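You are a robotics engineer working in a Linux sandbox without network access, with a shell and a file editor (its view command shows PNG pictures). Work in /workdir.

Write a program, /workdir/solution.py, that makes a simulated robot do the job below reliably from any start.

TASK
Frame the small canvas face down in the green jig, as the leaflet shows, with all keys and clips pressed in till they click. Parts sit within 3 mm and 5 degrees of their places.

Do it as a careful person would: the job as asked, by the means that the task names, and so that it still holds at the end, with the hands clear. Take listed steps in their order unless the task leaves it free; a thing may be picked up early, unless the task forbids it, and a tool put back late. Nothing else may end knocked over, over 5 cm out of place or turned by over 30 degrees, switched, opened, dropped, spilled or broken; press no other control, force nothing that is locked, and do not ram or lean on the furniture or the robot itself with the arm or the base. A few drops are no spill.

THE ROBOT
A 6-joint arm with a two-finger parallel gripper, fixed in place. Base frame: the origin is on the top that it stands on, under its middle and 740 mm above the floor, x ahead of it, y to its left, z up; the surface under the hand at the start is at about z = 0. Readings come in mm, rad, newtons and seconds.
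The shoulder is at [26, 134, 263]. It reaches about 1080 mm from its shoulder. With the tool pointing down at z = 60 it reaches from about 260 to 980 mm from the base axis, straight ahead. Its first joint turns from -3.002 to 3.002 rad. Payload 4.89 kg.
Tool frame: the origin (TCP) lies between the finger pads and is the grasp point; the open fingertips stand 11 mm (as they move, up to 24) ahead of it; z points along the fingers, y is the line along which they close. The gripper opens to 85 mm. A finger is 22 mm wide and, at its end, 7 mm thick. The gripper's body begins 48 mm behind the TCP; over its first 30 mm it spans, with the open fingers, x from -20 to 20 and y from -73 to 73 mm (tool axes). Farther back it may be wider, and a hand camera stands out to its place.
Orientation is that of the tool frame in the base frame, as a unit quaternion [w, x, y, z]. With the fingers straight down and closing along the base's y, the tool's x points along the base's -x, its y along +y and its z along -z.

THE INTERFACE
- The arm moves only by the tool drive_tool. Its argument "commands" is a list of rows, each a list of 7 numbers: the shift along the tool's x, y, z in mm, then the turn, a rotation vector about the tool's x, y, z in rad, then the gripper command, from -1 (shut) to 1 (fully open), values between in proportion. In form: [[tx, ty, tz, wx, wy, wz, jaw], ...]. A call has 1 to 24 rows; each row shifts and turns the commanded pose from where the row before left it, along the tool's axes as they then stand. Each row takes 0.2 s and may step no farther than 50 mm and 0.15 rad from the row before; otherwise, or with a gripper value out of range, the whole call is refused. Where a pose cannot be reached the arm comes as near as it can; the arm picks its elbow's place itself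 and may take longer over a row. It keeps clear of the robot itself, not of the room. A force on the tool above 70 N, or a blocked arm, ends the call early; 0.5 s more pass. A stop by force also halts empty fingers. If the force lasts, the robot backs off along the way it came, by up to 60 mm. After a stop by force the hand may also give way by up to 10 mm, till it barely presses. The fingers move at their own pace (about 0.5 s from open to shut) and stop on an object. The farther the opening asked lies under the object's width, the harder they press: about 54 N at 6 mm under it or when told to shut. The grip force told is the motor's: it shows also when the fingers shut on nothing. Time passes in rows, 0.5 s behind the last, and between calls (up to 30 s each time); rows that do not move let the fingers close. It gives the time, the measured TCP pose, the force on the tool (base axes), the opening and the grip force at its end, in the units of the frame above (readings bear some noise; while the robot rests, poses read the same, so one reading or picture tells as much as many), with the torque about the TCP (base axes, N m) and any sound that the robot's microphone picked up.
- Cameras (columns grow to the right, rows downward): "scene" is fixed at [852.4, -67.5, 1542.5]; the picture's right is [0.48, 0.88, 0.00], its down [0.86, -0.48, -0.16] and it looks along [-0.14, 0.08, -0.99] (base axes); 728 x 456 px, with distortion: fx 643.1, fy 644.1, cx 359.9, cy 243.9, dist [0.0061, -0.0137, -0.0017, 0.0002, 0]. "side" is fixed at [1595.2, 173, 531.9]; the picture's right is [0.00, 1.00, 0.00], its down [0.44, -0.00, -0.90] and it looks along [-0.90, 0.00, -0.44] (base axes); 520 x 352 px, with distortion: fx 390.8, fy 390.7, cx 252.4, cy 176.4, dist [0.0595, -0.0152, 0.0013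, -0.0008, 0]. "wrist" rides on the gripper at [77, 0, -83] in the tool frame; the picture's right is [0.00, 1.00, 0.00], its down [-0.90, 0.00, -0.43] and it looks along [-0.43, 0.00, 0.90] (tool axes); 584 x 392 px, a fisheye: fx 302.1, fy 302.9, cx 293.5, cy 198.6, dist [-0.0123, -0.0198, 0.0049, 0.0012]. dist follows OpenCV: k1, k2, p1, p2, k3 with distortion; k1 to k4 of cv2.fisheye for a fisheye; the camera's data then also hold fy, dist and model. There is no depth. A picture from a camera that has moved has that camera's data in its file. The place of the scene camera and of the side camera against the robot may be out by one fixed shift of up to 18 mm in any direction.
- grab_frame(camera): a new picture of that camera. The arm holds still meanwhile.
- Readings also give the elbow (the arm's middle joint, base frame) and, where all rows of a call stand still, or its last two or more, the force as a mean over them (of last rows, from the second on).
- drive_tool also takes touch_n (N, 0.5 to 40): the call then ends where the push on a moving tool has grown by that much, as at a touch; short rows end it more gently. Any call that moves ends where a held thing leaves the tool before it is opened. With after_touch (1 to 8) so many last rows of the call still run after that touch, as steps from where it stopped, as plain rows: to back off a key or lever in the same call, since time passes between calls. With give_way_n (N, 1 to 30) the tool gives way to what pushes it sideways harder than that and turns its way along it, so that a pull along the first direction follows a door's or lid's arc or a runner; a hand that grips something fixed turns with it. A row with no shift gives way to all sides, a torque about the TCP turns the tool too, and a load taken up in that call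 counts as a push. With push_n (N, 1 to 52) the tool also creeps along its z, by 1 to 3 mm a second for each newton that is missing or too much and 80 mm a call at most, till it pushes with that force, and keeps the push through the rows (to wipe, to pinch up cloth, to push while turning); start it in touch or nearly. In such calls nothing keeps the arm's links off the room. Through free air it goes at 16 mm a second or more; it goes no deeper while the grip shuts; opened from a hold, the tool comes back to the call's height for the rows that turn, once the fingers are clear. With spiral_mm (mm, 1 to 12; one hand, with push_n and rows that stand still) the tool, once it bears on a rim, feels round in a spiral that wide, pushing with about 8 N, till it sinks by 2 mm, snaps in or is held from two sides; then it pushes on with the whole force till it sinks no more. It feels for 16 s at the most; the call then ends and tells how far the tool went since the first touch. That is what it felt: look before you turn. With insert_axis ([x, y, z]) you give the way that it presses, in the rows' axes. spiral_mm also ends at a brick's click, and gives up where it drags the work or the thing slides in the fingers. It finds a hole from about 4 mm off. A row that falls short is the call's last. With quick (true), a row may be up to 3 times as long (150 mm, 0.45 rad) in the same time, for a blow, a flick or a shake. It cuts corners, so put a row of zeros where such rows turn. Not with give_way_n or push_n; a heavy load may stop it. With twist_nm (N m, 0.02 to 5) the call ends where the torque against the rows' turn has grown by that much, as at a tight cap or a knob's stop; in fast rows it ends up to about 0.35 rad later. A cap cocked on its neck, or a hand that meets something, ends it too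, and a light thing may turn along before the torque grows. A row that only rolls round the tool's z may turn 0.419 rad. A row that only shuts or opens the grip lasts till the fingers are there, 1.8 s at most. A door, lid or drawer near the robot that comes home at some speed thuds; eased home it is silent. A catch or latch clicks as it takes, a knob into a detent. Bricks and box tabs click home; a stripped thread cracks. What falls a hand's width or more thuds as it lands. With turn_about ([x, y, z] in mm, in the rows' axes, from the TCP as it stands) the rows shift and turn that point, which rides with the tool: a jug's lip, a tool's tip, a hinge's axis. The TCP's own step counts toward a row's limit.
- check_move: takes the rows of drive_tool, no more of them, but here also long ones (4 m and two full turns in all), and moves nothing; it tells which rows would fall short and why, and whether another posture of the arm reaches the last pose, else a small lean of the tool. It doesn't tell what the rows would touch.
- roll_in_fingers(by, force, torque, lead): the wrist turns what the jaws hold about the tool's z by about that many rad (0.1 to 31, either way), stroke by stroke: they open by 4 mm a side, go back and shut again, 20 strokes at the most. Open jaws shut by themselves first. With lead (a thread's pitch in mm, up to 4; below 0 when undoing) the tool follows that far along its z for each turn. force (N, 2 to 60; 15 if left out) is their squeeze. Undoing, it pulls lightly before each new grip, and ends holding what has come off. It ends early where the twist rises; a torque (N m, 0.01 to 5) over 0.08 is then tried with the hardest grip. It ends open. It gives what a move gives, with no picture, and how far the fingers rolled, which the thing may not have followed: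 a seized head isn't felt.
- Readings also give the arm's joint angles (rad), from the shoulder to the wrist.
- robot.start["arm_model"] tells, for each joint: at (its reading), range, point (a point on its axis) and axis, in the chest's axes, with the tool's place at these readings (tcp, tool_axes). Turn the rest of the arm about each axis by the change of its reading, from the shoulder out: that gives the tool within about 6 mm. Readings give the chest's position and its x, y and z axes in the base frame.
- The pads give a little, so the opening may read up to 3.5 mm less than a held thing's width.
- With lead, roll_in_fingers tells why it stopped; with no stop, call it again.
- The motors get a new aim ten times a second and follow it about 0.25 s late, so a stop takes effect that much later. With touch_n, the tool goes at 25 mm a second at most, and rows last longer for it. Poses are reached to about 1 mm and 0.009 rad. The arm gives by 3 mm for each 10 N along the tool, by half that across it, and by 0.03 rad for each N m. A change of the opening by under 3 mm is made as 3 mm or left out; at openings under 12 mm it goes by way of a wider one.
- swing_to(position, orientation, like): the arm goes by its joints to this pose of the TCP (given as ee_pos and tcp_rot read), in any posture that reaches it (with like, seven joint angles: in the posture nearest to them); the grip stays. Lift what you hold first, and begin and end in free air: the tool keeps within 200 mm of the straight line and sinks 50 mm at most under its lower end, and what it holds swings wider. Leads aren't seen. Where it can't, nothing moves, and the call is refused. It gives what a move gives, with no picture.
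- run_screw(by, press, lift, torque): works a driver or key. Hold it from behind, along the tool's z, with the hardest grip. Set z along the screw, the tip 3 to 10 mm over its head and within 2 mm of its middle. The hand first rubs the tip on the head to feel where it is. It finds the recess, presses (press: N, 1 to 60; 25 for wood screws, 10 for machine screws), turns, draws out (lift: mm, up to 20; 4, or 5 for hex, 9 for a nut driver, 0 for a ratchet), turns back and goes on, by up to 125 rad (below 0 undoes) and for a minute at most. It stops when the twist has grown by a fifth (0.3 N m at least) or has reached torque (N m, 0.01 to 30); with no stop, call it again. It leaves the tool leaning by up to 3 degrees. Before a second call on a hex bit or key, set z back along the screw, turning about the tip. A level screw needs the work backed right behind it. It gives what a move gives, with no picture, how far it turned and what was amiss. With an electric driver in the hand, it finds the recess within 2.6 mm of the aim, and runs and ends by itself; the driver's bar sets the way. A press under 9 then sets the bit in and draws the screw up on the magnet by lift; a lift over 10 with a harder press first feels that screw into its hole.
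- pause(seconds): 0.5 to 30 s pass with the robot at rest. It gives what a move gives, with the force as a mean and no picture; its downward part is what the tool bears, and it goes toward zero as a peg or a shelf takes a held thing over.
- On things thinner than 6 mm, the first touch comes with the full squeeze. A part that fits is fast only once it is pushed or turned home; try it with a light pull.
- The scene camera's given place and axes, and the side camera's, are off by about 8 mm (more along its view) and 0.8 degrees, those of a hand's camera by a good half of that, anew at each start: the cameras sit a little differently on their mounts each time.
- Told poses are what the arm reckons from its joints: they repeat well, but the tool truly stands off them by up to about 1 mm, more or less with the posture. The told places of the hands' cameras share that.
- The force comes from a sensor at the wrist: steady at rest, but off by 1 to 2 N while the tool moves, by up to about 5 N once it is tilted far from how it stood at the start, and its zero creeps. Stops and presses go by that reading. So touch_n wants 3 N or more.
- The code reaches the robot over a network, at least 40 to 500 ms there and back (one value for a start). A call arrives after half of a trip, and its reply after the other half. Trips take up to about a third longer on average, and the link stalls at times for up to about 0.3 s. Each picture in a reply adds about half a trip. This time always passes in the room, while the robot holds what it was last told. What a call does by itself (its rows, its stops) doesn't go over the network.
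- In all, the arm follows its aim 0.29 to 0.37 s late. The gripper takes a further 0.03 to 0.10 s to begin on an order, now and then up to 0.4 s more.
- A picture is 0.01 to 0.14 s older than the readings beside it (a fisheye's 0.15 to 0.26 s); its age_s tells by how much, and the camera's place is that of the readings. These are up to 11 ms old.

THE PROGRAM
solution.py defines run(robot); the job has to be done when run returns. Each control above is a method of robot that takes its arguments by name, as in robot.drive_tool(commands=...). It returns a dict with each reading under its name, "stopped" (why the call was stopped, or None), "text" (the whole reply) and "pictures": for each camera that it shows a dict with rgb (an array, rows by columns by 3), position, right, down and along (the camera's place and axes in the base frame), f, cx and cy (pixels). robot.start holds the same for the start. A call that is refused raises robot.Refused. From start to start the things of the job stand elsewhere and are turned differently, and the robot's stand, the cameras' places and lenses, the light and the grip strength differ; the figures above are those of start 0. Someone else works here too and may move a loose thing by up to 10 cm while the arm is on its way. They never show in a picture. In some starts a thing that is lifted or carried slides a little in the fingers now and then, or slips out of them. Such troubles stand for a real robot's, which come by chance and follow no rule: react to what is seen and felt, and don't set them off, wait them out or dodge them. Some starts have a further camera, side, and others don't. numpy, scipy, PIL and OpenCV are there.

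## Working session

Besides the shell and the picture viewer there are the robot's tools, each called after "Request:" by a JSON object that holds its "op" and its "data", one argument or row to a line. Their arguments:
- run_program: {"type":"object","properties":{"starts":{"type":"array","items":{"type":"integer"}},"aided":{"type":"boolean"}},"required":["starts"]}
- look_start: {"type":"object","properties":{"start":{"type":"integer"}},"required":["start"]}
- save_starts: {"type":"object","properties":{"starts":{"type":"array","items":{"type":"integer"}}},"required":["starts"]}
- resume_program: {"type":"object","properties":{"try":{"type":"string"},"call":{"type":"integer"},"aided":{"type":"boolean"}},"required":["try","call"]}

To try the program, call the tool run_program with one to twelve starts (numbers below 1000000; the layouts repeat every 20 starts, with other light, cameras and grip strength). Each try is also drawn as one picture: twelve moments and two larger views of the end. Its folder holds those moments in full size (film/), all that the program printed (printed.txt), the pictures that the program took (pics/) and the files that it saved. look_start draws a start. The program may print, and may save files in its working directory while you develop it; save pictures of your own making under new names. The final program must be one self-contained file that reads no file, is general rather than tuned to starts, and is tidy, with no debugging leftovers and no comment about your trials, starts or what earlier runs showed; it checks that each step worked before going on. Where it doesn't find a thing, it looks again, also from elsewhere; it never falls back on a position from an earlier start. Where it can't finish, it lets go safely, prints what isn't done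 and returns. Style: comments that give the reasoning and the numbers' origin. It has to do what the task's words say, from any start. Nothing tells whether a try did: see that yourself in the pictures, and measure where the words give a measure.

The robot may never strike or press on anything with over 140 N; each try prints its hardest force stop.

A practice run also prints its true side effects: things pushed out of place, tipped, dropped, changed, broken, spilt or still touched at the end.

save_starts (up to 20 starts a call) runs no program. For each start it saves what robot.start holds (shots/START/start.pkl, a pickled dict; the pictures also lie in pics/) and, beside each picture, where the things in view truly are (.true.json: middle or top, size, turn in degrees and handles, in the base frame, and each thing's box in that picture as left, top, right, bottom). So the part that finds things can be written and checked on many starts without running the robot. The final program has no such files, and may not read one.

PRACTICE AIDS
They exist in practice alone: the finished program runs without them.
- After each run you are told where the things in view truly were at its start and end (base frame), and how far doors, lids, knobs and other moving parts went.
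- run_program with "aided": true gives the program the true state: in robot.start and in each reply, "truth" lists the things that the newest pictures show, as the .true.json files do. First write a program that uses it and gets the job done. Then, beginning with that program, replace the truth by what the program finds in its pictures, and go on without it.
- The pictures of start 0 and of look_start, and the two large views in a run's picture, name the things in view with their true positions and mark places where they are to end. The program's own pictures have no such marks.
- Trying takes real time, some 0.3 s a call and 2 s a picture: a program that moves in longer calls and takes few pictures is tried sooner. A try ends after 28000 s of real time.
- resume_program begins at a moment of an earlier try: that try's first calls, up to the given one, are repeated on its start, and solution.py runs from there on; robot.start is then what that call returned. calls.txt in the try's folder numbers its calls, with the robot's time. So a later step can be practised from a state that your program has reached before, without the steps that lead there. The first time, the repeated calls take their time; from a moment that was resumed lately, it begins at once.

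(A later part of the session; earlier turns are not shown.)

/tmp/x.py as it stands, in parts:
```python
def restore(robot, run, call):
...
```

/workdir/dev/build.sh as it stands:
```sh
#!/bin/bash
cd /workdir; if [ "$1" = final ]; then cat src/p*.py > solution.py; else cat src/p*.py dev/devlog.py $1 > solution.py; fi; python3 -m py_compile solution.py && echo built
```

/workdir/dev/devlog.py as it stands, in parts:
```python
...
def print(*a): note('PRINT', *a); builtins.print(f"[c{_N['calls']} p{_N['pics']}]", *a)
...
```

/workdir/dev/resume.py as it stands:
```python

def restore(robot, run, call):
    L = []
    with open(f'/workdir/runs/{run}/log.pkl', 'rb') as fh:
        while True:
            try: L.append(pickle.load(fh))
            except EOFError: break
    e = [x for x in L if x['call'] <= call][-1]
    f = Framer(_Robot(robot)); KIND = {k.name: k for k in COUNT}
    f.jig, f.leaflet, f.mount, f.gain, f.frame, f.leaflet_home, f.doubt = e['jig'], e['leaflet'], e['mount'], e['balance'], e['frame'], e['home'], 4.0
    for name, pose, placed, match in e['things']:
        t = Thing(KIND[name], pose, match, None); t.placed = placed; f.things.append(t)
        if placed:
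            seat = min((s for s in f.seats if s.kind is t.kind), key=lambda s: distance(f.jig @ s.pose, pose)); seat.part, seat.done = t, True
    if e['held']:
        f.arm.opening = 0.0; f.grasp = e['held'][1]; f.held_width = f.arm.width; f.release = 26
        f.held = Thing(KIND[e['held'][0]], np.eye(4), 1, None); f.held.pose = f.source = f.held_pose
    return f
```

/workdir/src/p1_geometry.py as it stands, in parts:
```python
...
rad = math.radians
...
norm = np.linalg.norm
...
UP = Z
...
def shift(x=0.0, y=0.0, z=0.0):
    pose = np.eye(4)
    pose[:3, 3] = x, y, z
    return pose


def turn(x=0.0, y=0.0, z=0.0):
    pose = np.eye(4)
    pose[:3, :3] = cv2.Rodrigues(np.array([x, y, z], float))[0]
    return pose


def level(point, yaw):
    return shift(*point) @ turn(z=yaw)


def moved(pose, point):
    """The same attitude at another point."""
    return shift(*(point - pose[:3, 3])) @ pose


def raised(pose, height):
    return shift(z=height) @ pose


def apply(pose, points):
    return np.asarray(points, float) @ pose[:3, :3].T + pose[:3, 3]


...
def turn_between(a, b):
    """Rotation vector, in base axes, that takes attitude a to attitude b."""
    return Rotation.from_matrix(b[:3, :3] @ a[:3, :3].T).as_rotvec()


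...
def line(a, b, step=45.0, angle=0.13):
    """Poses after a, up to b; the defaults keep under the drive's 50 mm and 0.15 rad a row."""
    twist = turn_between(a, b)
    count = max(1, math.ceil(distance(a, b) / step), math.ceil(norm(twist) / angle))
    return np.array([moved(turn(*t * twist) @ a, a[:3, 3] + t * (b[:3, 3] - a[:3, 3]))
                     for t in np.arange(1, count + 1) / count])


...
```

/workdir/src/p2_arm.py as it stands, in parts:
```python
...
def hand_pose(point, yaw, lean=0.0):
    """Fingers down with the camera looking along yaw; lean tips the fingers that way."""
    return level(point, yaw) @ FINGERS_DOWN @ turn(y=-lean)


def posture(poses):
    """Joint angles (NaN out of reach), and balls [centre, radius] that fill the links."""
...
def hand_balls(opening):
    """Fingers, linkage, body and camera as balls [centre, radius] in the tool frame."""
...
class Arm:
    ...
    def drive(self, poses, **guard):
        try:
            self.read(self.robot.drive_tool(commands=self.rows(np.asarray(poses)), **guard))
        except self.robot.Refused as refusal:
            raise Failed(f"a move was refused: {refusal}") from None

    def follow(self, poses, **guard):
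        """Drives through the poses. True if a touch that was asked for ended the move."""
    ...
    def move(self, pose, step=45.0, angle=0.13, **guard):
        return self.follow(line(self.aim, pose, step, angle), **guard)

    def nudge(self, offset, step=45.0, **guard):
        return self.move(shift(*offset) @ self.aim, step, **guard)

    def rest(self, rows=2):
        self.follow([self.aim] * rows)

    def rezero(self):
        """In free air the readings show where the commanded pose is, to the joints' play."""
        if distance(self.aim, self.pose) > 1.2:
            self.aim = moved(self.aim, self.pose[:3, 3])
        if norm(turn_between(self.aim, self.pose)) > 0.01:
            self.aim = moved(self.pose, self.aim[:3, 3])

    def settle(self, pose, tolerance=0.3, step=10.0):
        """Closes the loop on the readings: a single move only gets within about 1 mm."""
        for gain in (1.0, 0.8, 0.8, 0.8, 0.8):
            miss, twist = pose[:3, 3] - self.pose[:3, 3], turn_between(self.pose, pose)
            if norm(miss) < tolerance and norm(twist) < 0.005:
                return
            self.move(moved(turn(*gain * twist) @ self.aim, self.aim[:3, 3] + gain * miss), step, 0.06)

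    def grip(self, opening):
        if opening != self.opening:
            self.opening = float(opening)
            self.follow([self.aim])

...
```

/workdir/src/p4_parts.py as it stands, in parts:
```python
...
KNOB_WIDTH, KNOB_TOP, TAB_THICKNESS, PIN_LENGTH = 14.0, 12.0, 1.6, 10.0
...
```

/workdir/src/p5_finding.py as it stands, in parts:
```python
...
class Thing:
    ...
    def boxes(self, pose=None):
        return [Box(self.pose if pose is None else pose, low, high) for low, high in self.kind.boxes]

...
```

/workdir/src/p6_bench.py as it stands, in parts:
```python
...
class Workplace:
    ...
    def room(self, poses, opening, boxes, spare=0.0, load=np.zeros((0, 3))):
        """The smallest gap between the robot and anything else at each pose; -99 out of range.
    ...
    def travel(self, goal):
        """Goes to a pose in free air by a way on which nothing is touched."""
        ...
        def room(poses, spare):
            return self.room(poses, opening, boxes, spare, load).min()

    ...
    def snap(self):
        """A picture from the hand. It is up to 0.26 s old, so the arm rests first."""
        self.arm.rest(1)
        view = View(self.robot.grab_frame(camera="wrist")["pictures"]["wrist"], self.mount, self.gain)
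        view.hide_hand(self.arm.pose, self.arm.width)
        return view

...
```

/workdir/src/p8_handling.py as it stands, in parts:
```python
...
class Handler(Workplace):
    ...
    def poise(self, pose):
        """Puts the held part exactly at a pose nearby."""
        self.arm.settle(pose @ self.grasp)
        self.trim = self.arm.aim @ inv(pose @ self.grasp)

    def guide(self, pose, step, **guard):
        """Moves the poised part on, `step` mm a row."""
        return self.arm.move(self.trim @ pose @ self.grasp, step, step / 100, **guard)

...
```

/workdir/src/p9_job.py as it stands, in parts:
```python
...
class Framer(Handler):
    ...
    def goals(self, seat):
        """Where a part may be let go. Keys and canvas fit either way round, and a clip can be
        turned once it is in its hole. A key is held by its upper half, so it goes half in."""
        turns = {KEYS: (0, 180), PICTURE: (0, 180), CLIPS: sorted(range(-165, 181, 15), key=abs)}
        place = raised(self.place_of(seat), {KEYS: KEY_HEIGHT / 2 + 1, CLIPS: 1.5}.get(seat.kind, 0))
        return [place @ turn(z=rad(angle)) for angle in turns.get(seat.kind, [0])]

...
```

Request:
{"op": "resume_program", "data": {
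  "try": "019_start12",
  "call": 551,
  "aided": true
}}

```text
start 12: the program crashed; ended at 742 s after 46 calls; force stops 0; side effects: frame clip3 is still touched; picture: runs/021_start12/film.png
truly, at the start (base frame, mm): long frame moulding middle [350.0, 160.0, 12.0], turned 179.0 degrees; short frame moulding middle [391.0, 12.0, 12.0], turned -179.0 degrees; long frame moulding middle [321.0, 94.0, 12.0], turned 2.0 degrees; short frame moulding middle [418.0, -68.0, 12.0], turned -1.0 degrees; small canvas middle [426.0, 749.0, 9.0], turned 90.0 degrees; dovetail key middle [275.0, 779.0, 8.0], turned -113.0 degrees; canvas clip middle [127.0, 443.0, 7.0], turned 154.0 degrees; dovetail key middle [267.0, 670.0, 8.0], turned -61.0 degrees; canvas clip middle [58.0, 892.0, 7.0], turned 76.0 degrees; dovetail key middle [93.0, 716.0, 8.0], turned 96.0 degrees; canvas clip middle [267.0, 586.0, 9.0], turned 70.0 degrees; dovetail key middle [121.0, 561.0, 8.0], turned -150.0 degrees; canvas clip middle [27.0, 685.0, 7.0], turned 128.0 degrees; leaflet middle [-14.0, 410.0, 133.0], turned 91.0 degrees; clip holder middle [170.0, 760.0, 8.0], turned 90.0 degrees
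truly, at the end (base frame, mm): long frame moulding middle [241.0, 400.0, 24.0], turned -90.0 degrees; short frame moulding middle [346.0, 535.0, 24.0], turned 180.0 degrees; long frame moulding middle [450.0, 400.0, 24.0], turned 90.0 degrees; short frame moulding middle [345.0, 265.0, 24.0], turned 0.0 degrees; small canvas middle [345.0, 399.0, 27.0], turned 90.0 degrees; canvas clip middle [127.0, 443.0, 7.0], turned 154.0 degrees; dovetail key middle [453.0, 538.0, 28.0], turned -89.0 degrees; canvas clip middle [58.0, 892.0, 7.0], turned 76.0 degrees; dovetail key middle [453.0, 261.0, 28.0], turned 0.0 degrees; canvas clip middle [267.0, 586.0, 9.0], turned 70.0 degrees; dovetail key middle [238.0, 538.0, 28.0], turned -180.0 degrees; canvas clip middle [246.0, 407.0, 52.0], turned -66.0 degrees; leaflet middle [-14.0, 410.0, 133.0], turned 91.0 degrees; clip holder middle [170.0, 760.0, 8.0], turned 90.0 degrees
[c12 p0] 15 0 0 -1.6,-0.5, 0.3 F -0  0  5 |  1.5, 0.2,-2.6 F -0 -0  0 |  2.1,-0.5,-3.2 F -0 -1  1 |  1.1,-0.7,-3.1 F -0 -2  2* | -0.0,-0.4,-3.0 F -1 -1  3* w 14.0
[c15 p1]     [([248.0, 404.0, 56.0], -72.0, 2)] [247.9 403.5  56.4]
[c27 p1] 15 0 1 -1.9, 1.7, 0.5 F -0  1  7 |  0.9, 0.3,-0.7 F -3 -3  4 |  1.3, 0.5,-2.7 F -3 -4  1 |  0.5, 0.1,-2.4 F -2 -3  5* |  0.8, 0.3,-2.5 F  4 -5 10* w 14.0
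[c30 p2]     [([246.0, 404.0, 57.0], -69.0, 2)] [246.6 402.4  57.6]
[c42 p2] 15 0 -1 -2.2,-0.7, 0.3 F  0  0  5 |  0.3,-0.2,-0.4 F -3  2  7 |  1.3,-0.4,-2.6 F -2  0  1 | -0.2,-1.2,-2.3 F  3 -1  5* | -0.1,-0.8,-2.3 F  4 -1 16* w 14.0
[c45 p3]     [([248.0, 404.0, 57.0], -66.0, 6)] [249.  402.2  56.8]
Traceback (most recent call last):
  File "solution.py", line 2294, in run
    arm.move(at(-2, 5, tilt) @ f.grasp, 10, 0.1); f.poise(at(-2, 4, tilt)); arm.rest(3); F0 = arm.force
    ~~~~~~~~^^^^^^^^^^^^^^^^^^^^^^^^^^^^^^^^^^^^
  File "solution.py", line 283, in move
    return self.follow(line(self.aim, pose, step, angle), **guard)
           ~~~~~~~~~~~^^^^^^^^^^^^^^^^^^^^^^^^^^^^^^^^^^^^^^^^^^^^
  File "solution.py", line 279, in follow
    raise Failed(self.stopped.split(".")[0] or "the arm fell short")
<run_path>.Failed: the arm fell short
```

```bash
cd /workdir; cat > /tmp/x1.py <<'EOF'
def run(robot):
    f = restore(robot, '019_start12', 551); arm = f.arm
    seat = next(s for s in f.seats if not s.done)
    goal = min(f.goals(seat), key=lambda g: norm(turn_between(g, f.held_pose)))
    a = (goal @ f.grasp)[:3, 2] * [1, 1, 0]; a /= norm(a); b = np.cross(UP, a)
    hole = goal[:3, 3] - 1.5 * UP
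    for mode, da, db in [('pos', 0, 0), ('push', 0, 0.7)]:
        def at(along, up, t):
            return shift(*hole + (along + da) * a + db * b + up * UP) @ turn(*rad(t) * b) @ moved(goal, np.zeros(3)) @ shift(z=PIN_LENGTH)
        arm.rezero(); arm.move(at(-2, 5, 15) @ f.grasp, 10, 0.1); f.poise(at(-2, 4, 15)); arm.rest(3); F0 = arm.force; M0 = arm.moment
        print(mode, 'F0', F0)
        def tell(p):
            arm.rest(2); d = apply(f.held_pose, -PIN_LENGTH * UP) - hole; F = arm.force - F0; f.snap()
            print(p, f"{d @ a:4.1f},{d @ b:4.1f},{d[2]:4.1f} t{math.degrees(turn_between(goal, f.held_pose) @ b):.1f} F{F @ a:5.1f}{F @ b:5.1f}{F[2]:5.1f} M{(arm.moment - M0) @ b:.2f}", arm.stopped[:40],
                  [(t['yaw'], t['tilt']) for t in f.truth if t['name'] == 'canvas clip' and t['centre'][2] > 30])
        f.guide(at(-2, -0.5, 15), 1.5)
        steps = [(1.5, -1.5, 15), (1.5, -2, 10), (1.5, -2.5, 6), (1, -3, 3), (0.5, -3.5, 0), (0.5, -4.5, 0), (0.5, -5.5, -2), (0.5, -7, 0)]
        for p in steps[:1] if mode == 'push' else steps:
            arm.follow(line(arm.aim, f.trim @ at(*p) @ f.grasp, 1.0, 0.03)); tell(p)
            if arm.force[2] - F0[2] > 25: break
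        if mode == 'push':
            for t0, t1 in ((15, 5), (5, -3), (-3, 2)):
                arm.aim = at(1, -1.5, t0) @ f.grasp
                arm.drive(line(arm.aim, at(1, -1.5, t1) @ f.grasp, 1.0, 0.015), push_n=6 + F0[2], insert_axis=(-arm.aim[2, :3]).tolist()); arm.aim = arm.pose; tell((t0, t1))
        arm.nudge(14 * UP, 4)
EOF
cat dev/resume.py /tmp/x1.py > /tmp/x.py; dev/build.sh /tmp/x.py
```

```text
built
```

Request:
{"op": "resume_program", "data": {
  "try": "019_start12",
  "call": 551,
  "aided": true
}}

```text
start 12: the program crashed; ended at 718 s after 34 calls; force stops 1, the hardest at 70 N; side effects: frame clip3 is still touched; picture: runs/022_start12/film.png
truly, at the start (base frame, mm): long frame moulding middle [350.0, 160.0, 12.0], turned 179.0 degrees; short frame moulding middle [391.0, 12.0, 12.0], turned -179.0 degrees; long frame moulding middle [321.0, 94.0, 12.0], turned 2.0 degrees; short frame moulding middle [418.0, -68.0, 12.0], turned -1.0 degrees; small canvas middle [426.0, 749.0, 9.0], turned 90.0 degrees; dovetail key middle [275.0, 779.0, 8.0], turned -113.0 degrees; canvas clip middle [127.0, 443.0, 7.0], turned 154.0 degrees; dovetail key middle [267.0, 670.0, 8.0], turned -61.0 degrees; canvas clip middle [58.0, 892.0, 7.0], turned 76.0 degrees; dovetail key middle [93.0, 716.0, 8.0], turned 96.0 degrees; canvas clip middle [267.0, 586.0, 9.0], turned 70.0 degrees; dovetail key middle [121.0, 561.0, 8.0], turned -150.0 degrees; canvas clip middle [27.0, 685.0, 7.0], turned 128.0 degrees; leaflet middle [-14.0, 410.0, 133.0], turned 91.0 degrees; clip holder middle [170.0, 760.0, 8.0], turned 90.0 degrees
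truly, at the end (base frame, mm): long frame moulding middle [240.0, 400.0, 24.0], turned -90.0 degrees; short frame moulding middle [345.0, 535.0, 24.0], turned 180.0 degrees; long frame moulding middle [450.0, 400.0, 24.0], turned 90.0 degrees; short frame moulding middle [345.0, 265.0, 24.0], turned 0.0 degrees; small canvas middle [346.0, 399.0, 27.0], turned 90.0 degrees; canvas clip middle [127.0, 443.0, 7.0], turned 154.0 degrees; dovetail key middle [454.0, 538.0, 28.0], turned -89.0 degrees; canvas clip middle [58.0, 892.0, 7.0], turned 76.0 degrees; dovetail key middle [453.0, 262.0, 28.0], turned 0.0 degrees; canvas clip middle [267.0, 586.0, 9.0], turned 70.0 degrees; dovetail key middle [237.0, 538.0, 28.0], turned -180.0 degrees; canvas clip middle [249.0, 404.0, 49.0], turned -62.0 degrees; leaflet middle [-14.0, 410.0, 133.0], turned 91.0 degrees; clip holder middle [170.0, 760.0, 8.0], turned 90.0 degrees
[c7 p0] pos F0 [3.34 0.79 3.65]
[c12 p1] (1.5, -1.5, 15)  1.4,-0.0,-1.6 t15.1 F -0.4  0.3  0.1 M0.03  [(-75.0, 17)]
[c16 p2] (1.5, -2, 10)  1.7,-0.3,-2.3 t10.0 F  0.1  0.0  0.0 M0.05  [(-75.0, 12)]
[c20 p3] (1.5, -2.5, 6)  1.6,-0.3,-3.0 t6.0 F  0.2 -0.5  0.9 M0.16  [(-75.0, 8)]
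[c24 p4] (1, -3, 3)  0.9, 0.1,-3.5 t3.2 F  1.3 -1.4  0.9 M0.17  [(-75.0, 5)]
[c28 p5] (0.5, -3.5, 0) -1.4,-1.1,-2.5 t1.5 F  2.7 -1.2  9.4 M1.10  [(-73.0, 3)]
[c32 p6] (0.5, -4.5, 0) -0.4,-1.2,-3.0 t2.2 F  1.6 -0.6 15.2 M0.67  [(-63.0, 7)]
Traceback (most recent call last):
  File "solution.py", line 2303, in run
    arm.follow(line(arm.aim, f.trim @ at(*p) @ f.grasp, 1.0, 0.03)); tell(p)
                                                                     ~~~~^^^
  File "solution.py", line 2297, in tell
    arm.rest(2); d = apply(f.held_pose, -PIN_LENGTH * UP) - hole; F = arm.force - F0; f.snap()
    ~~~~~~~~^^^
  File "solution.py", line 289, in rest
    self.follow([self.aim] * rows)
    ~~~~~~~~~~~^^^^^^^^^^^^^^^^^^^
  File "solution.py", line 279, in follow
    raise Failed(self.stopped.split(".")[0] or "the arm fell short")
<run_path>.Failed: stopped in row 1: the force on the tool passed its limit at 70 N (the readings are from after the stop); the commanded pose is now the measured one
```

```bash
cd /workdir; ls runs/022_start12 runs/022_start12/film; python3 -c "
import cv2
im=cv2.imread('runs/022_start12/film.png'); print(im.shape)
cv2.imwrite('view/a.jpg',im[im.shape[0]*11//20:],[1,90])"
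```

```text
runs/022_start12:
calls.txt
film
film.png
log.pkl
pics
printed.txt
solution.py
trace.txt

runs/022_start12/film:
00_687s.png
01_687s.png
02_687s.png
03_687s.png
04_687s.png
05_687s.png
06_718s.png
07_718s.png
08_718s.png
09_718s.png
10_718s.png
11_718s.png
(1000, 1280, 3)
```

View /workdir/view/a.jpg

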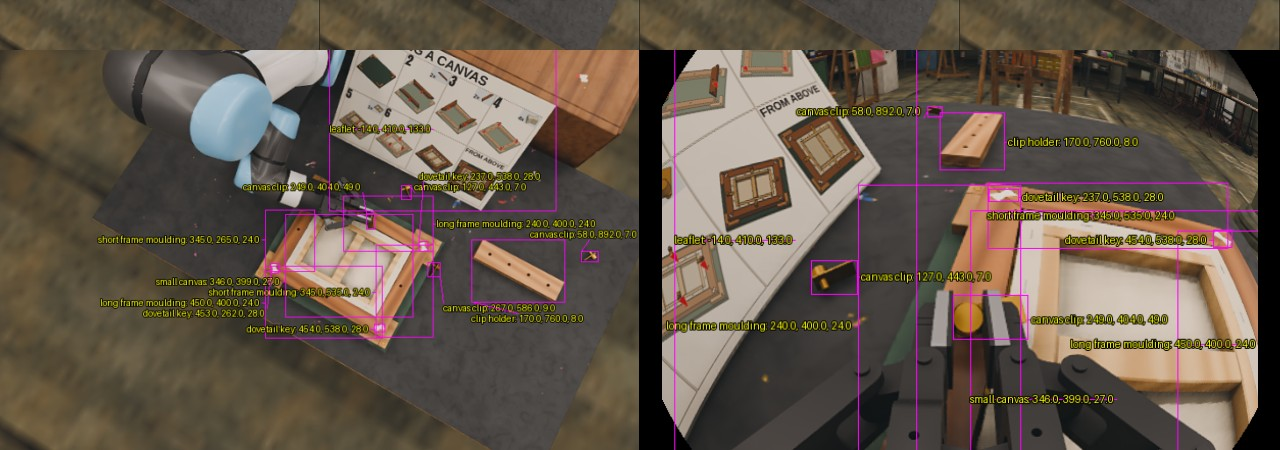

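```bash
cd /workdir; cat > /tmp/x1.py <<'EOF'
def run(robot):
    f = restore(robot, '019_start12', 551); arm = f.arm
    seat = next(s for s in f.seats if not s.done)
    goal = min(f.goals(seat), key=lambda g: norm(turn_between(g, f.held_pose)))
    a = (goal @ f.grasp)[:3, 2] * [1, 1, 0]; a /= norm(a); b = np.cross(UP, a)
    hole = goal[:3, 3] - 1.5 * UP
    for da, db in [(0, 26), (1.5, 0)]:
        def at(along, up, t):
            return shift(*hole + (along + da) * a + db * b + up * UP) @ turn(*rad(t) * b) @ moved(goal, np.zeros(3)) @ shift(z=PIN_LENGTH)
        arm.rezero(); arm.move(at(0, 6, 0) @ f.grasp, 10, 0.1); f.poise(at(0, 6, 0)); arm.rest(3); F0 = arm.force; M0 = arm.moment
        print('F0', F0, M0)
        for up in range(3, -9, -1):
            f.guide(at(0, up, 0), 1.5)
            arm.rest(2); d = apply(f.held_pose, -PIN_LENGTH * UP) - hole; F = arm.force - F0
            print(up, f"{d @ a:4.1f},{d @ b:4.1f},{d[2]:4.1f} t{math.degrees(turn_between(goal, f.held_pose) @ b):.1f} F{F @ a:5.1f}{F @ b:5.1f}{F[2]:5.1f} M{(arm.moment - M0) @ a:.2f} {(arm.moment - M0) @ b:.2f}", arm.stopped[:40])
            if F[2] > 12: break
        arm.nudge(14 * UP, 4)
EOF
cat dev/resume.py /tmp/x1.py > /tmp/x.py; dev/build.sh /tmp/x.py
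```

```text
built
```

Request:
{"op": "resume_program", "data": {
  "try": "019_start12",
  "call": 551
}}

```text
start 12: the program crashed; ended at 691 s after 4 calls; force stops 0; side effects: frame clip3 is still touched; picture: runs/023_start12/film.png
truly, at the start (base frame, mm): long frame moulding middle [350.0, 160.0, 12.0], turned 179.0 degrees; short frame moulding middle [391.0, 12.0, 12.0], turned -179.0 degrees; long frame moulding middle [321.0, 94.0, 12.0], turned 2.0 degrees; short frame moulding middle [418.0, -68.0, 12.0], turned -1.0 degrees; small canvas middle [426.0, 749.0, 9.0], turned 90.0 degrees; dovetail key middle [275.0, 779.0, 8.0], turned -113.0 degrees; canvas clip middle [127.0, 443.0, 7.0], turned 154.0 degrees; dovetail key middle [267.0, 670.0, 8.0], turned -61.0 degrees; canvas clip middle [58.0, 892.0, 7.0], turned 76.0 degrees; dovetail key middle [93.0, 716.0, 8.0], turned 96.0 degrees; canvas clip middle [267.0, 586.0, 9.0], turned 70.0 degrees; dovetail key middle [121.0, 561.0, 8.0], turned -150.0 degrees; canvas clip middle [27.0, 685.0, 7.0], turned 128.0 degrees; leaflet middle [-14.0, 410.0, 133.0], turned 91.0 degrees; clip holder middle [170.0, 760.0, 8.0], turned 90.0 degrees
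truly, at the end (base frame, mm): long frame moulding middle [240.0, 400.0, 24.0], turned -90.0 degrees; short frame moulding middle [345.0, 534.0, 24.0], turned 180.0 degrees; long frame moulding middle [450.0, 400.0, 24.0], turned 90.0 degrees; short frame moulding middle [345.0, 265.0, 24.0], turned 0.0 degrees; small canvas middle [345.0, 399.0, 27.0], turned 90.0 degrees; canvas clip middle [127.0, 443.0, 7.0], turned 154.0 degrees; dovetail key middle [454.0, 538.0, 28.0], turned -89.0 degrees; canvas clip middle [58.0, 892.0, 7.0], turned 76.0 degrees; dovetail key middle [453.0, 261.0, 28.0], turned 0.0 degrees; canvas clip middle [267.0, 586.0, 9.0], turned 70.0 degrees; dovetail key middle [237.0, 538.0, 28.0], turned -180.0 degrees; canvas clip middle [226.0, 396.0, 53.0], turned -75.0 degrees; leaflet middle [-14.0, 410.0, 133.0], turned 91.0 degrees; clip holder middle [170.0, 760.0, 8.0], turned 90.0 degrees
Traceback (most recent call last):
  File "solution.py", line 2294, in run
    arm.rezero(); arm.move(at(0, 6, 0) @ f.grasp, 10, 0.1); f.poise(at(0, 6, 0)); arm.rest(3); F0 = arm.force; M0 = arm.moment
                                                            ~~~~~~~^^^^^^^^^^^^^
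  File "solution.py", line 1628, in poise
    self.arm.settle(pose @ self.grasp)
    ~~~~~~~~~~~~~~~^^^^^^^^^^^^^^^^^^^
  File "solution.py", line 304, in settle
    self.move(moved(turn(*gain * twist) @ self.aim, self.aim[:3, 3] + gain * miss), step, 0.06)
    ~~~~~~~~~^^^^^^^^^^^^^^^^^^^^^^^^^^^^^^^^^^^^^^^^^^^^^^^^^^^^^^^^^^^^^^^^^^^^^^^^^^^^^^^^^^
  File "solution.py", line 283, in move
    return self.follow(line(self.aim, pose, step, angle), **guard)
           ~~~~~~~~~~~^^^^^^^^^^^^^^^^^^^^^^^^^^^^^^^^^^^^^^^^^^^^
  File "solution.py", line 279, in follow
    raise Failed(self.stopped.split(".")[0] or "the arm fell short")
<run_path>.Failed: the arm fell short
```

```bash
cd /workdir; cat > /tmp/x1.py <<'EOF'
def run(robot):
    f = restore(robot, '019_start12', 551); arm = f.arm
    seat = next(s for s in f.seats if not s.done)
    goal = min(f.goals(seat), key=lambda g: norm(turn_between(g, f.held_pose)))
    a = (goal @ f.grasp)[:3, 2] * [1, 1, 0]; a /= norm(a); b = np.cross(UP, a)
    hole = goal[:3, 3] - 1.5 * UP
    rd = arm.read
    def read(r): rd(r); arm.text = r['text']; arm.j = np.array(r['joint angles'])
    arm.read = read
    for da, db in [(0, 26), (1.5, 0)]:
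        def at(along, up, t):
            return shift(*hole + (along + da) * a + db * b + up * UP) @ turn(*rad(t) * b) @ moved(goal, np.zeros(3)) @ shift(z=PIN_LENGTH)
        arm.rezero(); arm.move(at(0, 16, 0) @ f.grasp, 10, 0.1); f.poise(at(0, 16, 0)); arm.rest(3); F0 = arm.force; M0 = arm.moment
        print('F0', F0, M0)
        for up in range(14, -9, -2):
            try: f.guide(at(0, up, 0), 1.5); arm.rest(2)
            except Failed: print(arm.text); break
            d = apply(f.held_pose, -PIN_LENGTH * UP) - hole; F = arm.force - F0
            J, C, R = posture(arm.pose[None])
            print(up, f"{d @ a:4.1f},{d @ b:4.1f},{d[2]:4.1f} t{math.degrees(turn_between(goal, f.held_pose) @ b):.1f} F{F @ a:5.1f}{F @ b:5.1f}{F[2]:5.1f} M{(arm.moment - M0) @ a:.2f} {(arm.moment - M0) @ b:.2f}", arm.stopped[:40], arm.j, f"low {(C[0,:,2]-R).min():.0f} room {f.room([arm.pose], 14, f.boxes())[0]:.0f}")
            if F[2] > 12: break
        arm.nudge(16 * UP, 4)
EOF
cat dev/resume.py /tmp/x1.py > /tmp/x.py; dev/build.sh /tmp/x.py
```

```text
built
```

Request:
{"op": "resume_program", "data": {
  "try": "019_start12",
  "call": 551
}}

```text
start 12: the program ran to its end; ended at 746 s after 54 calls; force stops 1, the hardest at 70 N; side effects: frame clip3 is still touched; picture: runs/024_start12/film.png
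truly, at the start (base frame, mm): long frame moulding middle [350.0, 160.0, 12.0], turned 179.0 degrees; short frame moulding middle [391.0, 12.0, 12.0], turned -179.0 degrees; long frame moulding middle [321.0, 94.0, 12.0], turned 2.0 degrees; short frame moulding middle [418.0, -68.0, 12.0], turned -1.0 degrees; small canvas middle [426.0, 749.0, 9.0], turned 90.0 degrees; dovetail key middle [275.0, 779.0, 8.0], turned -113.0 degrees; canvas clip middle [127.0, 443.0, 7.0], turned 154.0 degrees; dovetail key middle [267.0, 670.0, 8.0], turned -61.0 degrees; canvas clip middle [58.0, 892.0, 7.0], turned 76.0 degrees; dovetail key middle [93.0, 716.0, 8.0], turned 96.0 degrees; canvas clip middle [267.0, 586.0, 9.0], turned 70.0 degrees; dovetail key middle [121.0, 561.0, 8.0], turned -150.0 degrees; canvas clip middle [27.0, 685.0, 7.0], turned 128.0 degrees; leaflet middle [-14.0, 410.0, 133.0], turned 91.0 degrees; clip holder middle [170.0, 760.0, 8.0], turned 90.0 degrees
truly, at the end (base frame, mm): long frame moulding middle [241.0, 400.0, 24.0], turned -90.0 degrees; short frame moulding middle [346.0, 534.0, 24.0], turned -180.0 degrees; long frame moulding middle [450.0, 400.0, 24.0], turned 90.0 degrees; short frame moulding middle [345.0, 265.0, 24.0], turned 0.0 degrees; small canvas middle [345.0, 399.0, 27.0], turned 90.0 degrees; canvas clip middle [127.0, 443.0, 7.0], turned 154.0 degrees; dovetail key middle [453.0, 538.0, 28.0], turned -89.0 degrees; canvas clip middle [58.0, 892.0, 7.0], turned 76.0 degrees; dovetail key middle [453.0, 261.0, 28.0], turned 0.0 degrees; canvas clip middle [267.0, 586.0, 9.0], turned 70.0 degrees; dovetail key middle [238.0, 538.0, 28.0], turned -180.0 degrees; canvas clip middle [247.0, 405.0, 61.0], turned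 -65.0 degrees; leaflet middle [-14.0, 410.0, 133.0], turned 91.0 degrees; clip holder middle [170.0, 760.0, 8.0], turned 90.0 degrees
 0.5,27.2, 8.3 t0.1 F -0.5 -0.3  0.5 M0.02 0.06  [0.06 0.81 0.   2.75 2.9  0.34 0.9 ] low 69 room -99
[c23 p0] 0  0.5,27.2, 8.3 t0.1 F -0.5 -0.3  0.5 M0.01 0.06  [0.06 0.81 0.   2.75 2.9  0.34 0.9 ] low 69 room -99
[c25 p0] -2  0.5,27.2, 8.3 t0.1 F -0.5 -0.3  0.5 M0.02 0.04  [0.06 0.81 0.   2.75 2.9  0.34 0.9 ] low 69 room -99
[c26 p0] time_s: 714.9
ee_pos: [218.1, 373.1, 73.5]
tcp_rot: [-0.485, 0.483, 0.63, 0.366]
wrist_force: [4.7, 0.9, 4.5]
moment: [-0.67, 0.02, 0.63]
gripper_width: 14.0
gripper_force: 53.3
joint angles: [0.063, 0.808, 0.0, 2.747, 2.902, 0.335, 0.897]
elbow: [365.8, 26.1, 557.1]
joints allow a turn about the tool's z of: [2.094, 0.0]
chest position: [0.0, -0.1, 263.1]
chest axes: [[1.0, 0.0, 0.0], [0.0, 1.0, 0.0], [0.0, 0.0, 1.0]]
stops so far: 1, the hardest at 70 N
[c34 p0] F0 [4.66 1.46 4.39] [-0.66  0.04  0.62]
[c36 p0] 14  1.8, 0.8,14.4 t0.0 F  0.3  0.5 -0.0 M-0.03 0.04  [0.09 0.77 0.   2.69 2.89 0.31 0.97] low 75 room 28
[c38 p0] 12  1.7, 0.7,12.0 t0.0 F -0.0  0.4  0.2 M-0.01 0.08  [0.09 0.78 0.   2.69 2.9  0.31 0.97] low 72 room 28
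[c40 p0] 10  1.6, 0.7, 9.9 t0.0 F -0.0  0.7  0.0 M-0.04 -0.02  [0.09 0.79 0.   2.69 2.91 0.31 0.97] low 70 room 28
[c42 p0] 8  1.7, 0.6, 7.6 t0.0 F  0.2  0.6 -0.3 M-0.03 -0.03  [0.08 0.8  0.   2.69 2.92 0.31 0.97] low 68 room 28
[c44 p0] 6  1.9, 0.9, 5.2 t0.0 F  0.4  0.6  0.4 M-0.02 0.11  [0.08 0.81 0.   2.69 2.92 0.31 0.97] low 65 room 28
[c46 p0] 4  1.5, 0.8, 3.4 t0.0 F -0.3  0.3  0.2 M-0.00 0.02  [0.08 0.82 0.   2.68 2.93 0.31 0.97] low 64 room 29
[c48 p0] 2  1.9, 0.7, 1.0 t0.0 F -0.1  0.3  0.2 M-0.01 0.04  [0.09 0.84 0.   2.68 2.94 0.31 0.97] low 61 room 11
[c50 p0] 0  1.6, 0.9,-0.4 t0.3 F -0.3  0.2  2.2 M0.02 0.01  [0.09 0.84 0.   2.68 2.96 0.32 0.99] low 61 room 11
[c52 p0] -2  1.1, 0.3,-1.2 t0.8 F -1.2 -0.7 10.3 M0.11 0.23  [0.09 0.84 0.   2.68 2.97 0.33 1.  ] low 61 room 11
[c53 p0] time_s: 744.4
ee_pos: [244.0, 380.9, 64.3]
tcp_rot: [-0.476, 0.488, 0.634, 0.364]
wrist_force: [4.3, 0.2, 4.1]
moment: [-0.6, 0.05, 0.6]
gripper_width: 14.0
gripper_force: 53.9
joint angles: [0.089, 0.84, 0.0, 2.683, 2.995, 0.332, 1.019]
elbow: [375.0, 35.1, 546.9]
joints allow a turn about the tool's z of: [1.92, -4.014]
chest position: [-0.1, -0.1, 263.1]
chest axes: [[1.0, 0.0, 0.0002], [0.0, 1.0, 0.0001], [-0.0002, -0.0001, 1.0]]
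stops so far: 2, the hardest at 70 N
stopped in row 2: the force on the tool passed its limit at 70 N (the readings are from after the stop); the commanded pose is now the measured one
```

```bash
cd /workdir; cat > /tmp/x1.py <<'EOF'
def run(robot):
    f = restore(robot, '019_start12', 551); arm = f.arm
    seat = next(s for s in f.seats if not s.done)
    goal = min(f.goals(seat), key=lambda g: norm(turn_between(g, f.held_pose)))
    a = (goal @ f.grasp)[:3, 2] * [1, 1, 0]; a /= norm(a); b = np.cross(UP, a)
    hole = goal[:3, 3] - 1.5 * UP + 1.5 * a
    def at(along, side, up, t):
        return shift(*hole + along * a + side * b + up * UP) @ turn(*rad(t) * b) @ moved(goal, np.zeros(3)) @ shift(z=PIN_LENGTH)
    for da, db, depth, end in [(0, 0, 3.5, 5), (0, 0.8, 3.5, 5), (0, -0.8, 4.5, 4), (0.8, 0.5, 5.5, 3), (-0.8, -0.5, 5.5, 3), (0, 1.2, 4.5, 4), (0, -1.2, 4.5, 4), (0, 0, 7, 2)]:
      try:
        arm.rezero(); arm.move(at(da - 1.5, db, 5, 15) @ f.grasp, 10, 0.1); f.poise(at(da - 1.5, db, 3, 15)); arm.rest(3); F0 = arm.force; M0 = arm.moment
        out = []
        def tell():
            d = apply(f.held_pose, -PIN_LENGTH * UP) - hole; F = arm.force - F0
            out.append(f"{d @ a:4.1f},{d @ b:4.1f},{d[2]:4.1f} F{F @ a:3.0f}{F @ b:3.0f}{F[2]:3.0f} M{(arm.moment - M0) @ b:.1f}"); return d
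        f.guide(at(da - 1.5, db, -0.3, 15), 1.5); tell()
        f.guide(at(da + 1.5, db, -2, 15), 1); d = tell()
        here = arm.aim
        f.trim = shift(*0.8 * ((d @ a - da - 1.5) * a + (d @ b - db) * b)) @ f.trim
        arm.follow(line(arm.aim, f.trim @ at(da + 1.5, db, -depth, end) @ f.grasp, 1.0, 0.03)); tell()
        arm.grip(26); arm.rest(3); f.snap()
        print(da, db, depth, end, ' | '.join(out), [(t['centre'], t['yaw'], t['tilt']) for t in f.truth if t['name'] == 'canvas clip' and t['centre'][2] > 30])
        arm.settle(at(0, 0, -8.5, 0) @ f.grasp); arm.grip(0); w = arm.width; arm.nudge(14 * UP, 2, touch_n=15); arm.stopped and print('  pull', w, arm.stopped[:30])
      except Failed as e: print(out, e); break
EOF
cat dev/resume.py /tmp/x1.py > /tmp/x.py; dev/build.sh /tmp/x.py
```

```text
built
```

Request:
{"op": "resume_program", "data": {
  "try": "019_start12",
  "call": 551,
  "aided": true
}}

```text
start 12: the program ran to its end; ended at 702 s after 13 calls; force stops 0; side effects: frame side0 is still touched; picture: runs/025_start12/film.png
truly, at the start (base frame, mm): long frame moulding middle [350.0, 160.0, 12.0], turned 179.0 degrees; short frame moulding middle [391.0, 12.0, 12.0], turned -179.0 degrees; long frame moulding middle [321.0, 94.0, 12.0], turned 2.0 degrees; short frame moulding middle [418.0, -68.0, 12.0], turned -1.0 degrees; small canvas middle [426.0, 749.0, 9.0], turned 90.0 degrees; dovetail key middle [275.0, 779.0, 8.0], turned -113.0 degrees; canvas clip middle [127.0, 443.0, 7.0], turned 154.0 degrees; dovetail key middle [267.0, 670.0, 8.0], turned -61.0 degrees; canvas clip middle [58.0, 892.0, 7.0], turned 76.0 degrees; dovetail key middle [93.0, 716.0, 8.0], turned 96.0 degrees; canvas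 clip middle [267.0, 586.0, 9.0], turned 70.0 degrees; dovetail key middle [121.0, 561.0, 8.0], turned -150.0 degrees; canvas clip middle [27.0, 685.0, 7.0], turned 128.0 degrees; leaflet middle [-14.0, 410.0, 133.0], turned 91.0 degrees; clip holder middle [170.0, 760.0, 8.0], turned 90.0 degrees
truly, at the end (base frame, mm): long frame moulding middle [241.0, 399.0, 24.0], turned -90.0 degrees; short frame moulding middle [345.0, 534.0, 24.0], turned -180.0 degrees; long frame moulding middle [450.0, 400.0, 24.0], turned 90.0 degrees; short frame moulding middle [345.0, 265.0, 24.0], turned 0.0 degrees; small canvas middle [345.0, 399.0, 27.0], turned 90.0 degrees; canvas clip middle [127.0, 443.0, 7.0], turned 154.0 degrees; dovetail key middle [453.0, 538.0, 28.0], turned -89.0 degrees; canvas clip middle [58.0, 892.0, 7.0], turned 76.0 degrees; dovetail key middle [453.0, 261.0, 28.0], turned 0.0 degrees; canvas clip middle [267.0, 586.0, 9.0], turned 70.0 degrees; dovetail key middle [237.0, 538.0, 28.0], turned -179.0 degrees; canvas clip middle [249.0, 403.0, 38.0], turned -67.0 degrees; leaflet middle [-14.0, 410.0, 133.0], turned 91.0 degrees; clip holder middle [170.0, 760.0, 8.0], turned 90.0 degrees
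[c11 p1] 0 0 3.5 5 -1.3, 0.1,-0.1 F  1  0 -0 M-0.0 |  0.3, 0.0,-1.5 F -3 -1  2 M0.1 |  0.7,-0.1,-3.5 F  0 -1  0 M0.2 [([248.0, 404.0, 38.0], -67.0, 0)]
[c13 p1] ['-1.3, 0.1,-0.1 F  1  0 -0 M-0.0', ' 0.3, 0.0,-1.5 F -3 -1  2 M0.1', ' 0.7,-0.1,-3.5 F  0 -1  0 M0.2'] the arm fell short
```

```bash
cd /workdir; python3 - <<'EOF'
s=open('/tmp/x1.py').read()
i=s.index("        arm.settle(at(0, 0, -8.5, 0)")
s=s[:i]+'''        for up, t in [(-3.5, 3), (-3.5, 1.5), (-3.5, 0), (-5, 0), (-6.5, 0), (-8, 0)]:
            arm.follow(line(arm.aim, at(0, 0, up, t) @ f.grasp, 1.0, 0.03)); arm.rest(2); out = []; tell(); print(up, t, out, arm.pose[:3, 3], np.degrees(turn_between(arm.aim, arm.pose)), arm.force - F0, arm.moment - M0, posture(arm.pose[None])[0])
        print(f.grasp, arm.pose)
        break
      except Failed as e: print(out, e); break
'''
open('/tmp/x2.py','w').write(s)
EOF
cat dev/resume.py /tmp/x2.py > /tmp/x.py; dev/build.sh /tmp/x.py
```

```text
built
```

Request:
{"op": "resume_program", "data": {
  "try": "019_start12",
  "call": 551,
  "aided": true
}}

```text
start 12: the program ran to its end; ended at 716 s after 26 calls; force stops 0; side effects: frame side0 is still touched; frame canvas is still touched; picture: runs/026_start12/film.png
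truly, at the start (base frame, mm): long frame moulding middle [350.0, 160.0, 12.0], turned 179.0 degrees; short frame moulding middle [391.0, 12.0, 12.0], turned -179.0 degrees; long frame moulding middle [321.0, 94.0, 12.0], turned 2.0 degrees; short frame moulding middle [418.0, -68.0, 12.0], turned -1.0 degrees; small canvas middle [426.0, 749.0, 9.0], turned 90.0 degrees; dovetail key middle [275.0, 779.0, 8.0], turned -113.0 degrees; canvas clip middle [127.0, 443.0, 7.0], turned 154.0 degrees; dovetail key middle [267.0, 670.0, 8.0], turned -61.0 degrees; canvas clip middle [58.0, 892.0, 7.0], turned 76.0 degrees; dovetail key middle [93.0, 716.0, 8.0], turned 96.0 degrees; canvas clip middle [267.0, 586.0, 9.0], turned 70.0 degrees; dovetail key middle [121.0, 561.0, 8.0], turned -150.0 degrees; canvas clip middle [27.0, 685.0, 7.0], turned 128.0 degrees; leaflet middle [-14.0, 410.0, 133.0], turned 91.0 degrees; clip holder middle [170.0, 760.0, 8.0], turned 90.0 degrees
truly, at the end (base frame, mm): long frame moulding middle [240.0, 399.0, 24.0], turned -90.0 degrees; short frame moulding middle [345.0, 534.0, 24.0], turned 180.0 degrees; long frame moulding middle [450.0, 400.0, 24.0], turned 90.0 degrees; short frame moulding middle [345.0, 265.0, 24.0], turned 0.0 degrees; small canvas middle [345.0, 399.0, 27.0], turned 90.0 degrees; canvas clip middle [127.0, 443.0, 7.0], turned 154.0 degrees; dovetail key middle [454.0, 538.0, 28.0], turned -89.0 degrees; canvas clip middle [58.0, 892.0, 7.0], turned 76.0 degrees; dovetail key middle [453.0, 261.0, 28.0], turned 0.0 degrees; canvas clip middle [267.0, 586.0, 9.0], turned 70.0 degrees; dovetail key middle [237.0, 538.0, 28.0], turned -180.0 degrees; canvas clip middle [248.0, 403.0, 38.0], turned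 -70.0 degrees; leaflet middle [-14.0, 410.0, 133.0], turned 91.0 degrees; clip holder middle [170.0, 760.0, 8.0], turned 90.0 degrees
[c14 p1] 0 0 3.5 5 -1.0, 0.7,-0.0 F -0 -1  3 M-0.1 |  1.2, 0.6,-0.8 F -2 -0  7 M-0.0 |  1.5, 0.3,-3.9 F  1 -4  0 M0.2 [([248.0, 403.0, 38.0], -70.0, 0)]
[c16 p1] -3.5 3 [' 0.2, 0.1,-4.3 F  0 -2  0 M0.1'] [243.4 382.7  61.9] [-0.04  0.09  0.27] [1.38 0.8  0.44] [-0.13 -0.03  0.27] [[0.11 0.85 2.68 3.08 0.35 1.09]]
[c18 p1] -3.5 1.5 ['-0.3,-0.3,-3.2 F  2 -1  4 M0.4'] [243.9 381.6  62.6] [-0.18 -0.1   0.09] [0.3  2.35 4.29] [-0.39 -0.09  0.1 ] [[0.09 0.85 2.68 3.03 0.34 1.04]]
[c20 p1] -3.5 0 ['-1.0,-0.7,-2.0 F  5 -1 10 M0.9'] [244.5 380.8  63.6] [-1.17 -0.34 -0.15] [-0.24  5.28  9.77] [-0.86 -0.14  0.07] [[0.09 0.85 2.68 3.01 0.33 1.02]]
[c22 p1] -5 0 ['-2.1,-0.7,-2.7 F  6 -1 13 M1.1'] [244.8 379.8  63. ] [-1.48 -0.22 -0.23] [-0.75  6.08 12.67] [-1.1  -0.12  0.05] [[0.09 0.85 2.68 3.01 0.34 1.03]]
[c24 p1] -6.5 0 ['-2.0,-0.6,-3.9 F  6 -0 16 M1.4'] [244.6 380.1  62. ] [-1.87 -0.35 -0.39] [-1.21  6.35 15.68] [-1.42 -0.16 -0.01] [[0.09 0.86 2.69 3.05 0.34 1.05]]
[c26 p1] -8 0 ['-2.8,-0.8,-4.7 F 10 -0 20 M1.8'] [245.  379.6  61.3] [-2.32 -0.41 -0.4 ] [-2.1   9.54 19.7 ] [-1.77 -0.2   0.03] [[0.09 0.86 2.69 3.06 0.35 1.06]]
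[c26 p1] [[  0.     1.     0.     0.  ]
 [  0.26   0.     0.97 -20.  ]
 [  0.97   0.    -0.26  19.23]
 [  0.     0.     0.     1.  ]] [[ -0.07   0.97  -0.24 245.  ]
 [  0.29   0.25   0.92 379.6 ]
 [  0.95  -0.    -0.3   61.3 ]
 [  0.     0.     0.     1.  ]]
```

```bash
cd /workdir; cat > /tmp/x2.py <<'EOF'
def run(robot):
    f = restore(robot, '019_start12', 551); arm = f.arm
    arm.nudge(40 * UP)
    for pitch, roll in [(90, 0), (82, 0), (75, 0), (65, 0), (55, 0), (80, 25), (80, -25), (80, 50), (80, -50), (65, 45), (80, 80)]:
        best = []
        for x, y, yaw in ((0, 125, 90), (155, 0, 0), (-155, 0, 180), (0, -125, -90), (155, 60, 0), (155, -60, 0), (80, 125, 90), (80, -125, -90), (-80, -125, -90), (145, 115, 40), (145, -115, -40)):
            for sgn in (1, -1):
                T = f.jig @ level((x, y, 0), rad(yaw)) @ shift(45, 0, 0) @ hand_pose((0, 0, 0), 0 if sgn > 0 else math.pi, rad(pitch) * sgn) @ turn(z=rad(roll))
                if T[2, 0] < 0: continue
                B = hand_balls(14); P = apply(T, B[:, :3]); low = (P[:, 2] - B[:, 3])[B[:, 2] < -45].min()
                T = raised(T, 36 - low)
                J = posture(T[None])[0][0]
                if f.room([raised(T, 35), raised(T, 14)], 14, f.boxes()).min() > 0: best.append((min(J[4], math.pi - J[4]), T))
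        if not best: print(pitch, roll, 'none'); continue
        T = max(best, key=lambda b: b[0])[1]
        try:
            f.travel(raised(T, 35)); arm.settle(raised(T, 35)); arm.rest(3); F0, M0 = arm.force, arm.moment
            hit = arm.nudge(-42 * UP, 2, touch_n=5); arm.nudge(-1.5 * UP, 1); arm.rest(3); F, M = arm.force - F0, (arm.moment - M0) * 1000
            h = 36 - arm.pose[2, 3]
            r = np.array([(h * F[0] - M[1]) / F[2], (M[0] + h * F[1]) / F[2], h])
            print(pitch, roll, hit, f"support {-h:.1f} model {T[2, 3] - 36:.1f} F", F, 'contact', (r @ arm.pose[:3, :3]).round())
            arm.nudge(30 * UP, 10)
        except Failed as e: print(pitch, roll, e); arm.nudge(30 * UP, 10)
EOF
cat dev/resume.py /tmp/x2.py > /tmp/x.py; dev/build.sh /tmp/x.py
```

```text
built
```

Request:
{"op": "resume_program", "data": {
  "try": "019_start12",
  "call": 551
}}

```text
start 12: the program ran to its end; ended at 875 s after 128 calls; force stops 0; side effects: frame clip3 is still touched; picture: runs/027_start12/film.png
truly, at the start (base frame, mm): long frame moulding middle [350.0, 160.0, 12.0], turned 179.0 degrees; short frame moulding middle [391.0, 12.0, 12.0], turned -179.0 degrees; long frame moulding middle [321.0, 94.0, 12.0], turned 2.0 degrees; short frame moulding middle [418.0, -68.0, 12.0], turned -1.0 degrees; small canvas middle [426.0, 749.0, 9.0], turned 90.0 degrees; dovetail key middle [275.0, 779.0, 8.0], turned -113.0 degrees; canvas clip middle [127.0, 443.0, 7.0], turned 154.0 degrees; dovetail key middle [267.0, 670.0, 8.0], turned -61.0 degrees; canvas clip middle [58.0, 892.0, 7.0], turned 76.0 degrees; dovetail key middle [93.0, 716.0, 8.0], turned 96.0 degrees; canvas clip middle [267.0, 586.0, 9.0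], turned 70.0 degrees; dovetail key middle [121.0, 561.0, 8.0], turned -150.0 degrees; canvas clip middle [27.0, 685.0, 7.0], turned 128.0 degrees; leaflet middle [-14.0, 410.0, 133.0], turned 91.0 degrees; clip holder middle [170.0, 760.0, 8.0], turned 90.0 degrees
truly, at the end (base frame, mm): long frame moulding middle [241.0, 399.0, 24.0], turned -90.0 degrees; short frame moulding middle [345.0, 534.0, 24.0], turned 180.0 degrees; long frame moulding middle [450.0, 400.0, 24.0], turned 90.0 degrees; short frame moulding middle [345.0, 265.0, 24.0], turned 0.0 degrees; small canvas middle [347.0, 398.0, 27.0], turned 90.0 degrees; dovetail key middle [238.0, 261.0, 28.0], turned -90.0 degrees; canvas clip middle [127.0, 443.0, 7.0], turned 154.0 degrees; dovetail key middle [454.0, 538.0, 28.0], turned -89.0 degrees; canvas clip middle [58.0, 892.0, 7.0], turned 76.0 degrees; canvas clip middle [267.0, 586.0, 9.0], turned 70.0 degrees; dovetail key middle [237.0, 538.0, 28.0], turned -180.0 degrees; canvas clip middle [154.0, 389.0, 100.0], turned -14.0 degrees; leaflet middle [-14.0, 410.0, 133.0], turned 91.0 degrees; clip holder middle [170.0, 760.0, 8.0], turned 90.0 degrees
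[c7 p0] 90 0 True support 51.9 model 54.0 F [-0.86  0.72  5.62] contact [ -53.  -11. -100.]
[c19 p0] 82 0 True support 40.4 model 35.6 F [-0.88  1.79  4.55] contact [-40. -20.   5.]
[c31 p0] 75 0 True support 28.6 model 19.1 F [-1.33  1.89  5.17] contact [ -95.    4. -236.]
[c43 p0] 65 0 True support 12.5 model -3.2 F [-2.07  0.88  5.9 ] contact [-40.  -7. -53.]
[c54 p0] 55 0 stopped in row 15: the arm was blocked (forearm on something outside); the commanded pose is now the measured one
[c67 p0] 80 25 True support 38.7 model 27.6 F [-1.52  2.31  6.3 ] contact [-43.  -1.   4.]
[c79 p0] 80 -25 True support 39.0 model 27.6 F [-1.4   1.78  4.95] contact [-35. -43. -57.]
[c91 p0] 80 50 True support 43.0 model 41.2 F [-0.96 -0.47  4.86] contact [-12.  65. -72.]
[c103 p0] 80 -50 True support 43.4 model 41.2 F [-1.15 -0.01  4.7 ] contact [ -8. -69. -74.]
[c115 p0] 65 45 True support 21.1 model 22.9 F [-1.36 -0.2   4.24] contact [-22.  26. -23.]
[c127 p0] 80 80 True support 51.8 model 50.0 F [-0.74 -0.06  4.25] contact [-11.  66. -76.]
```

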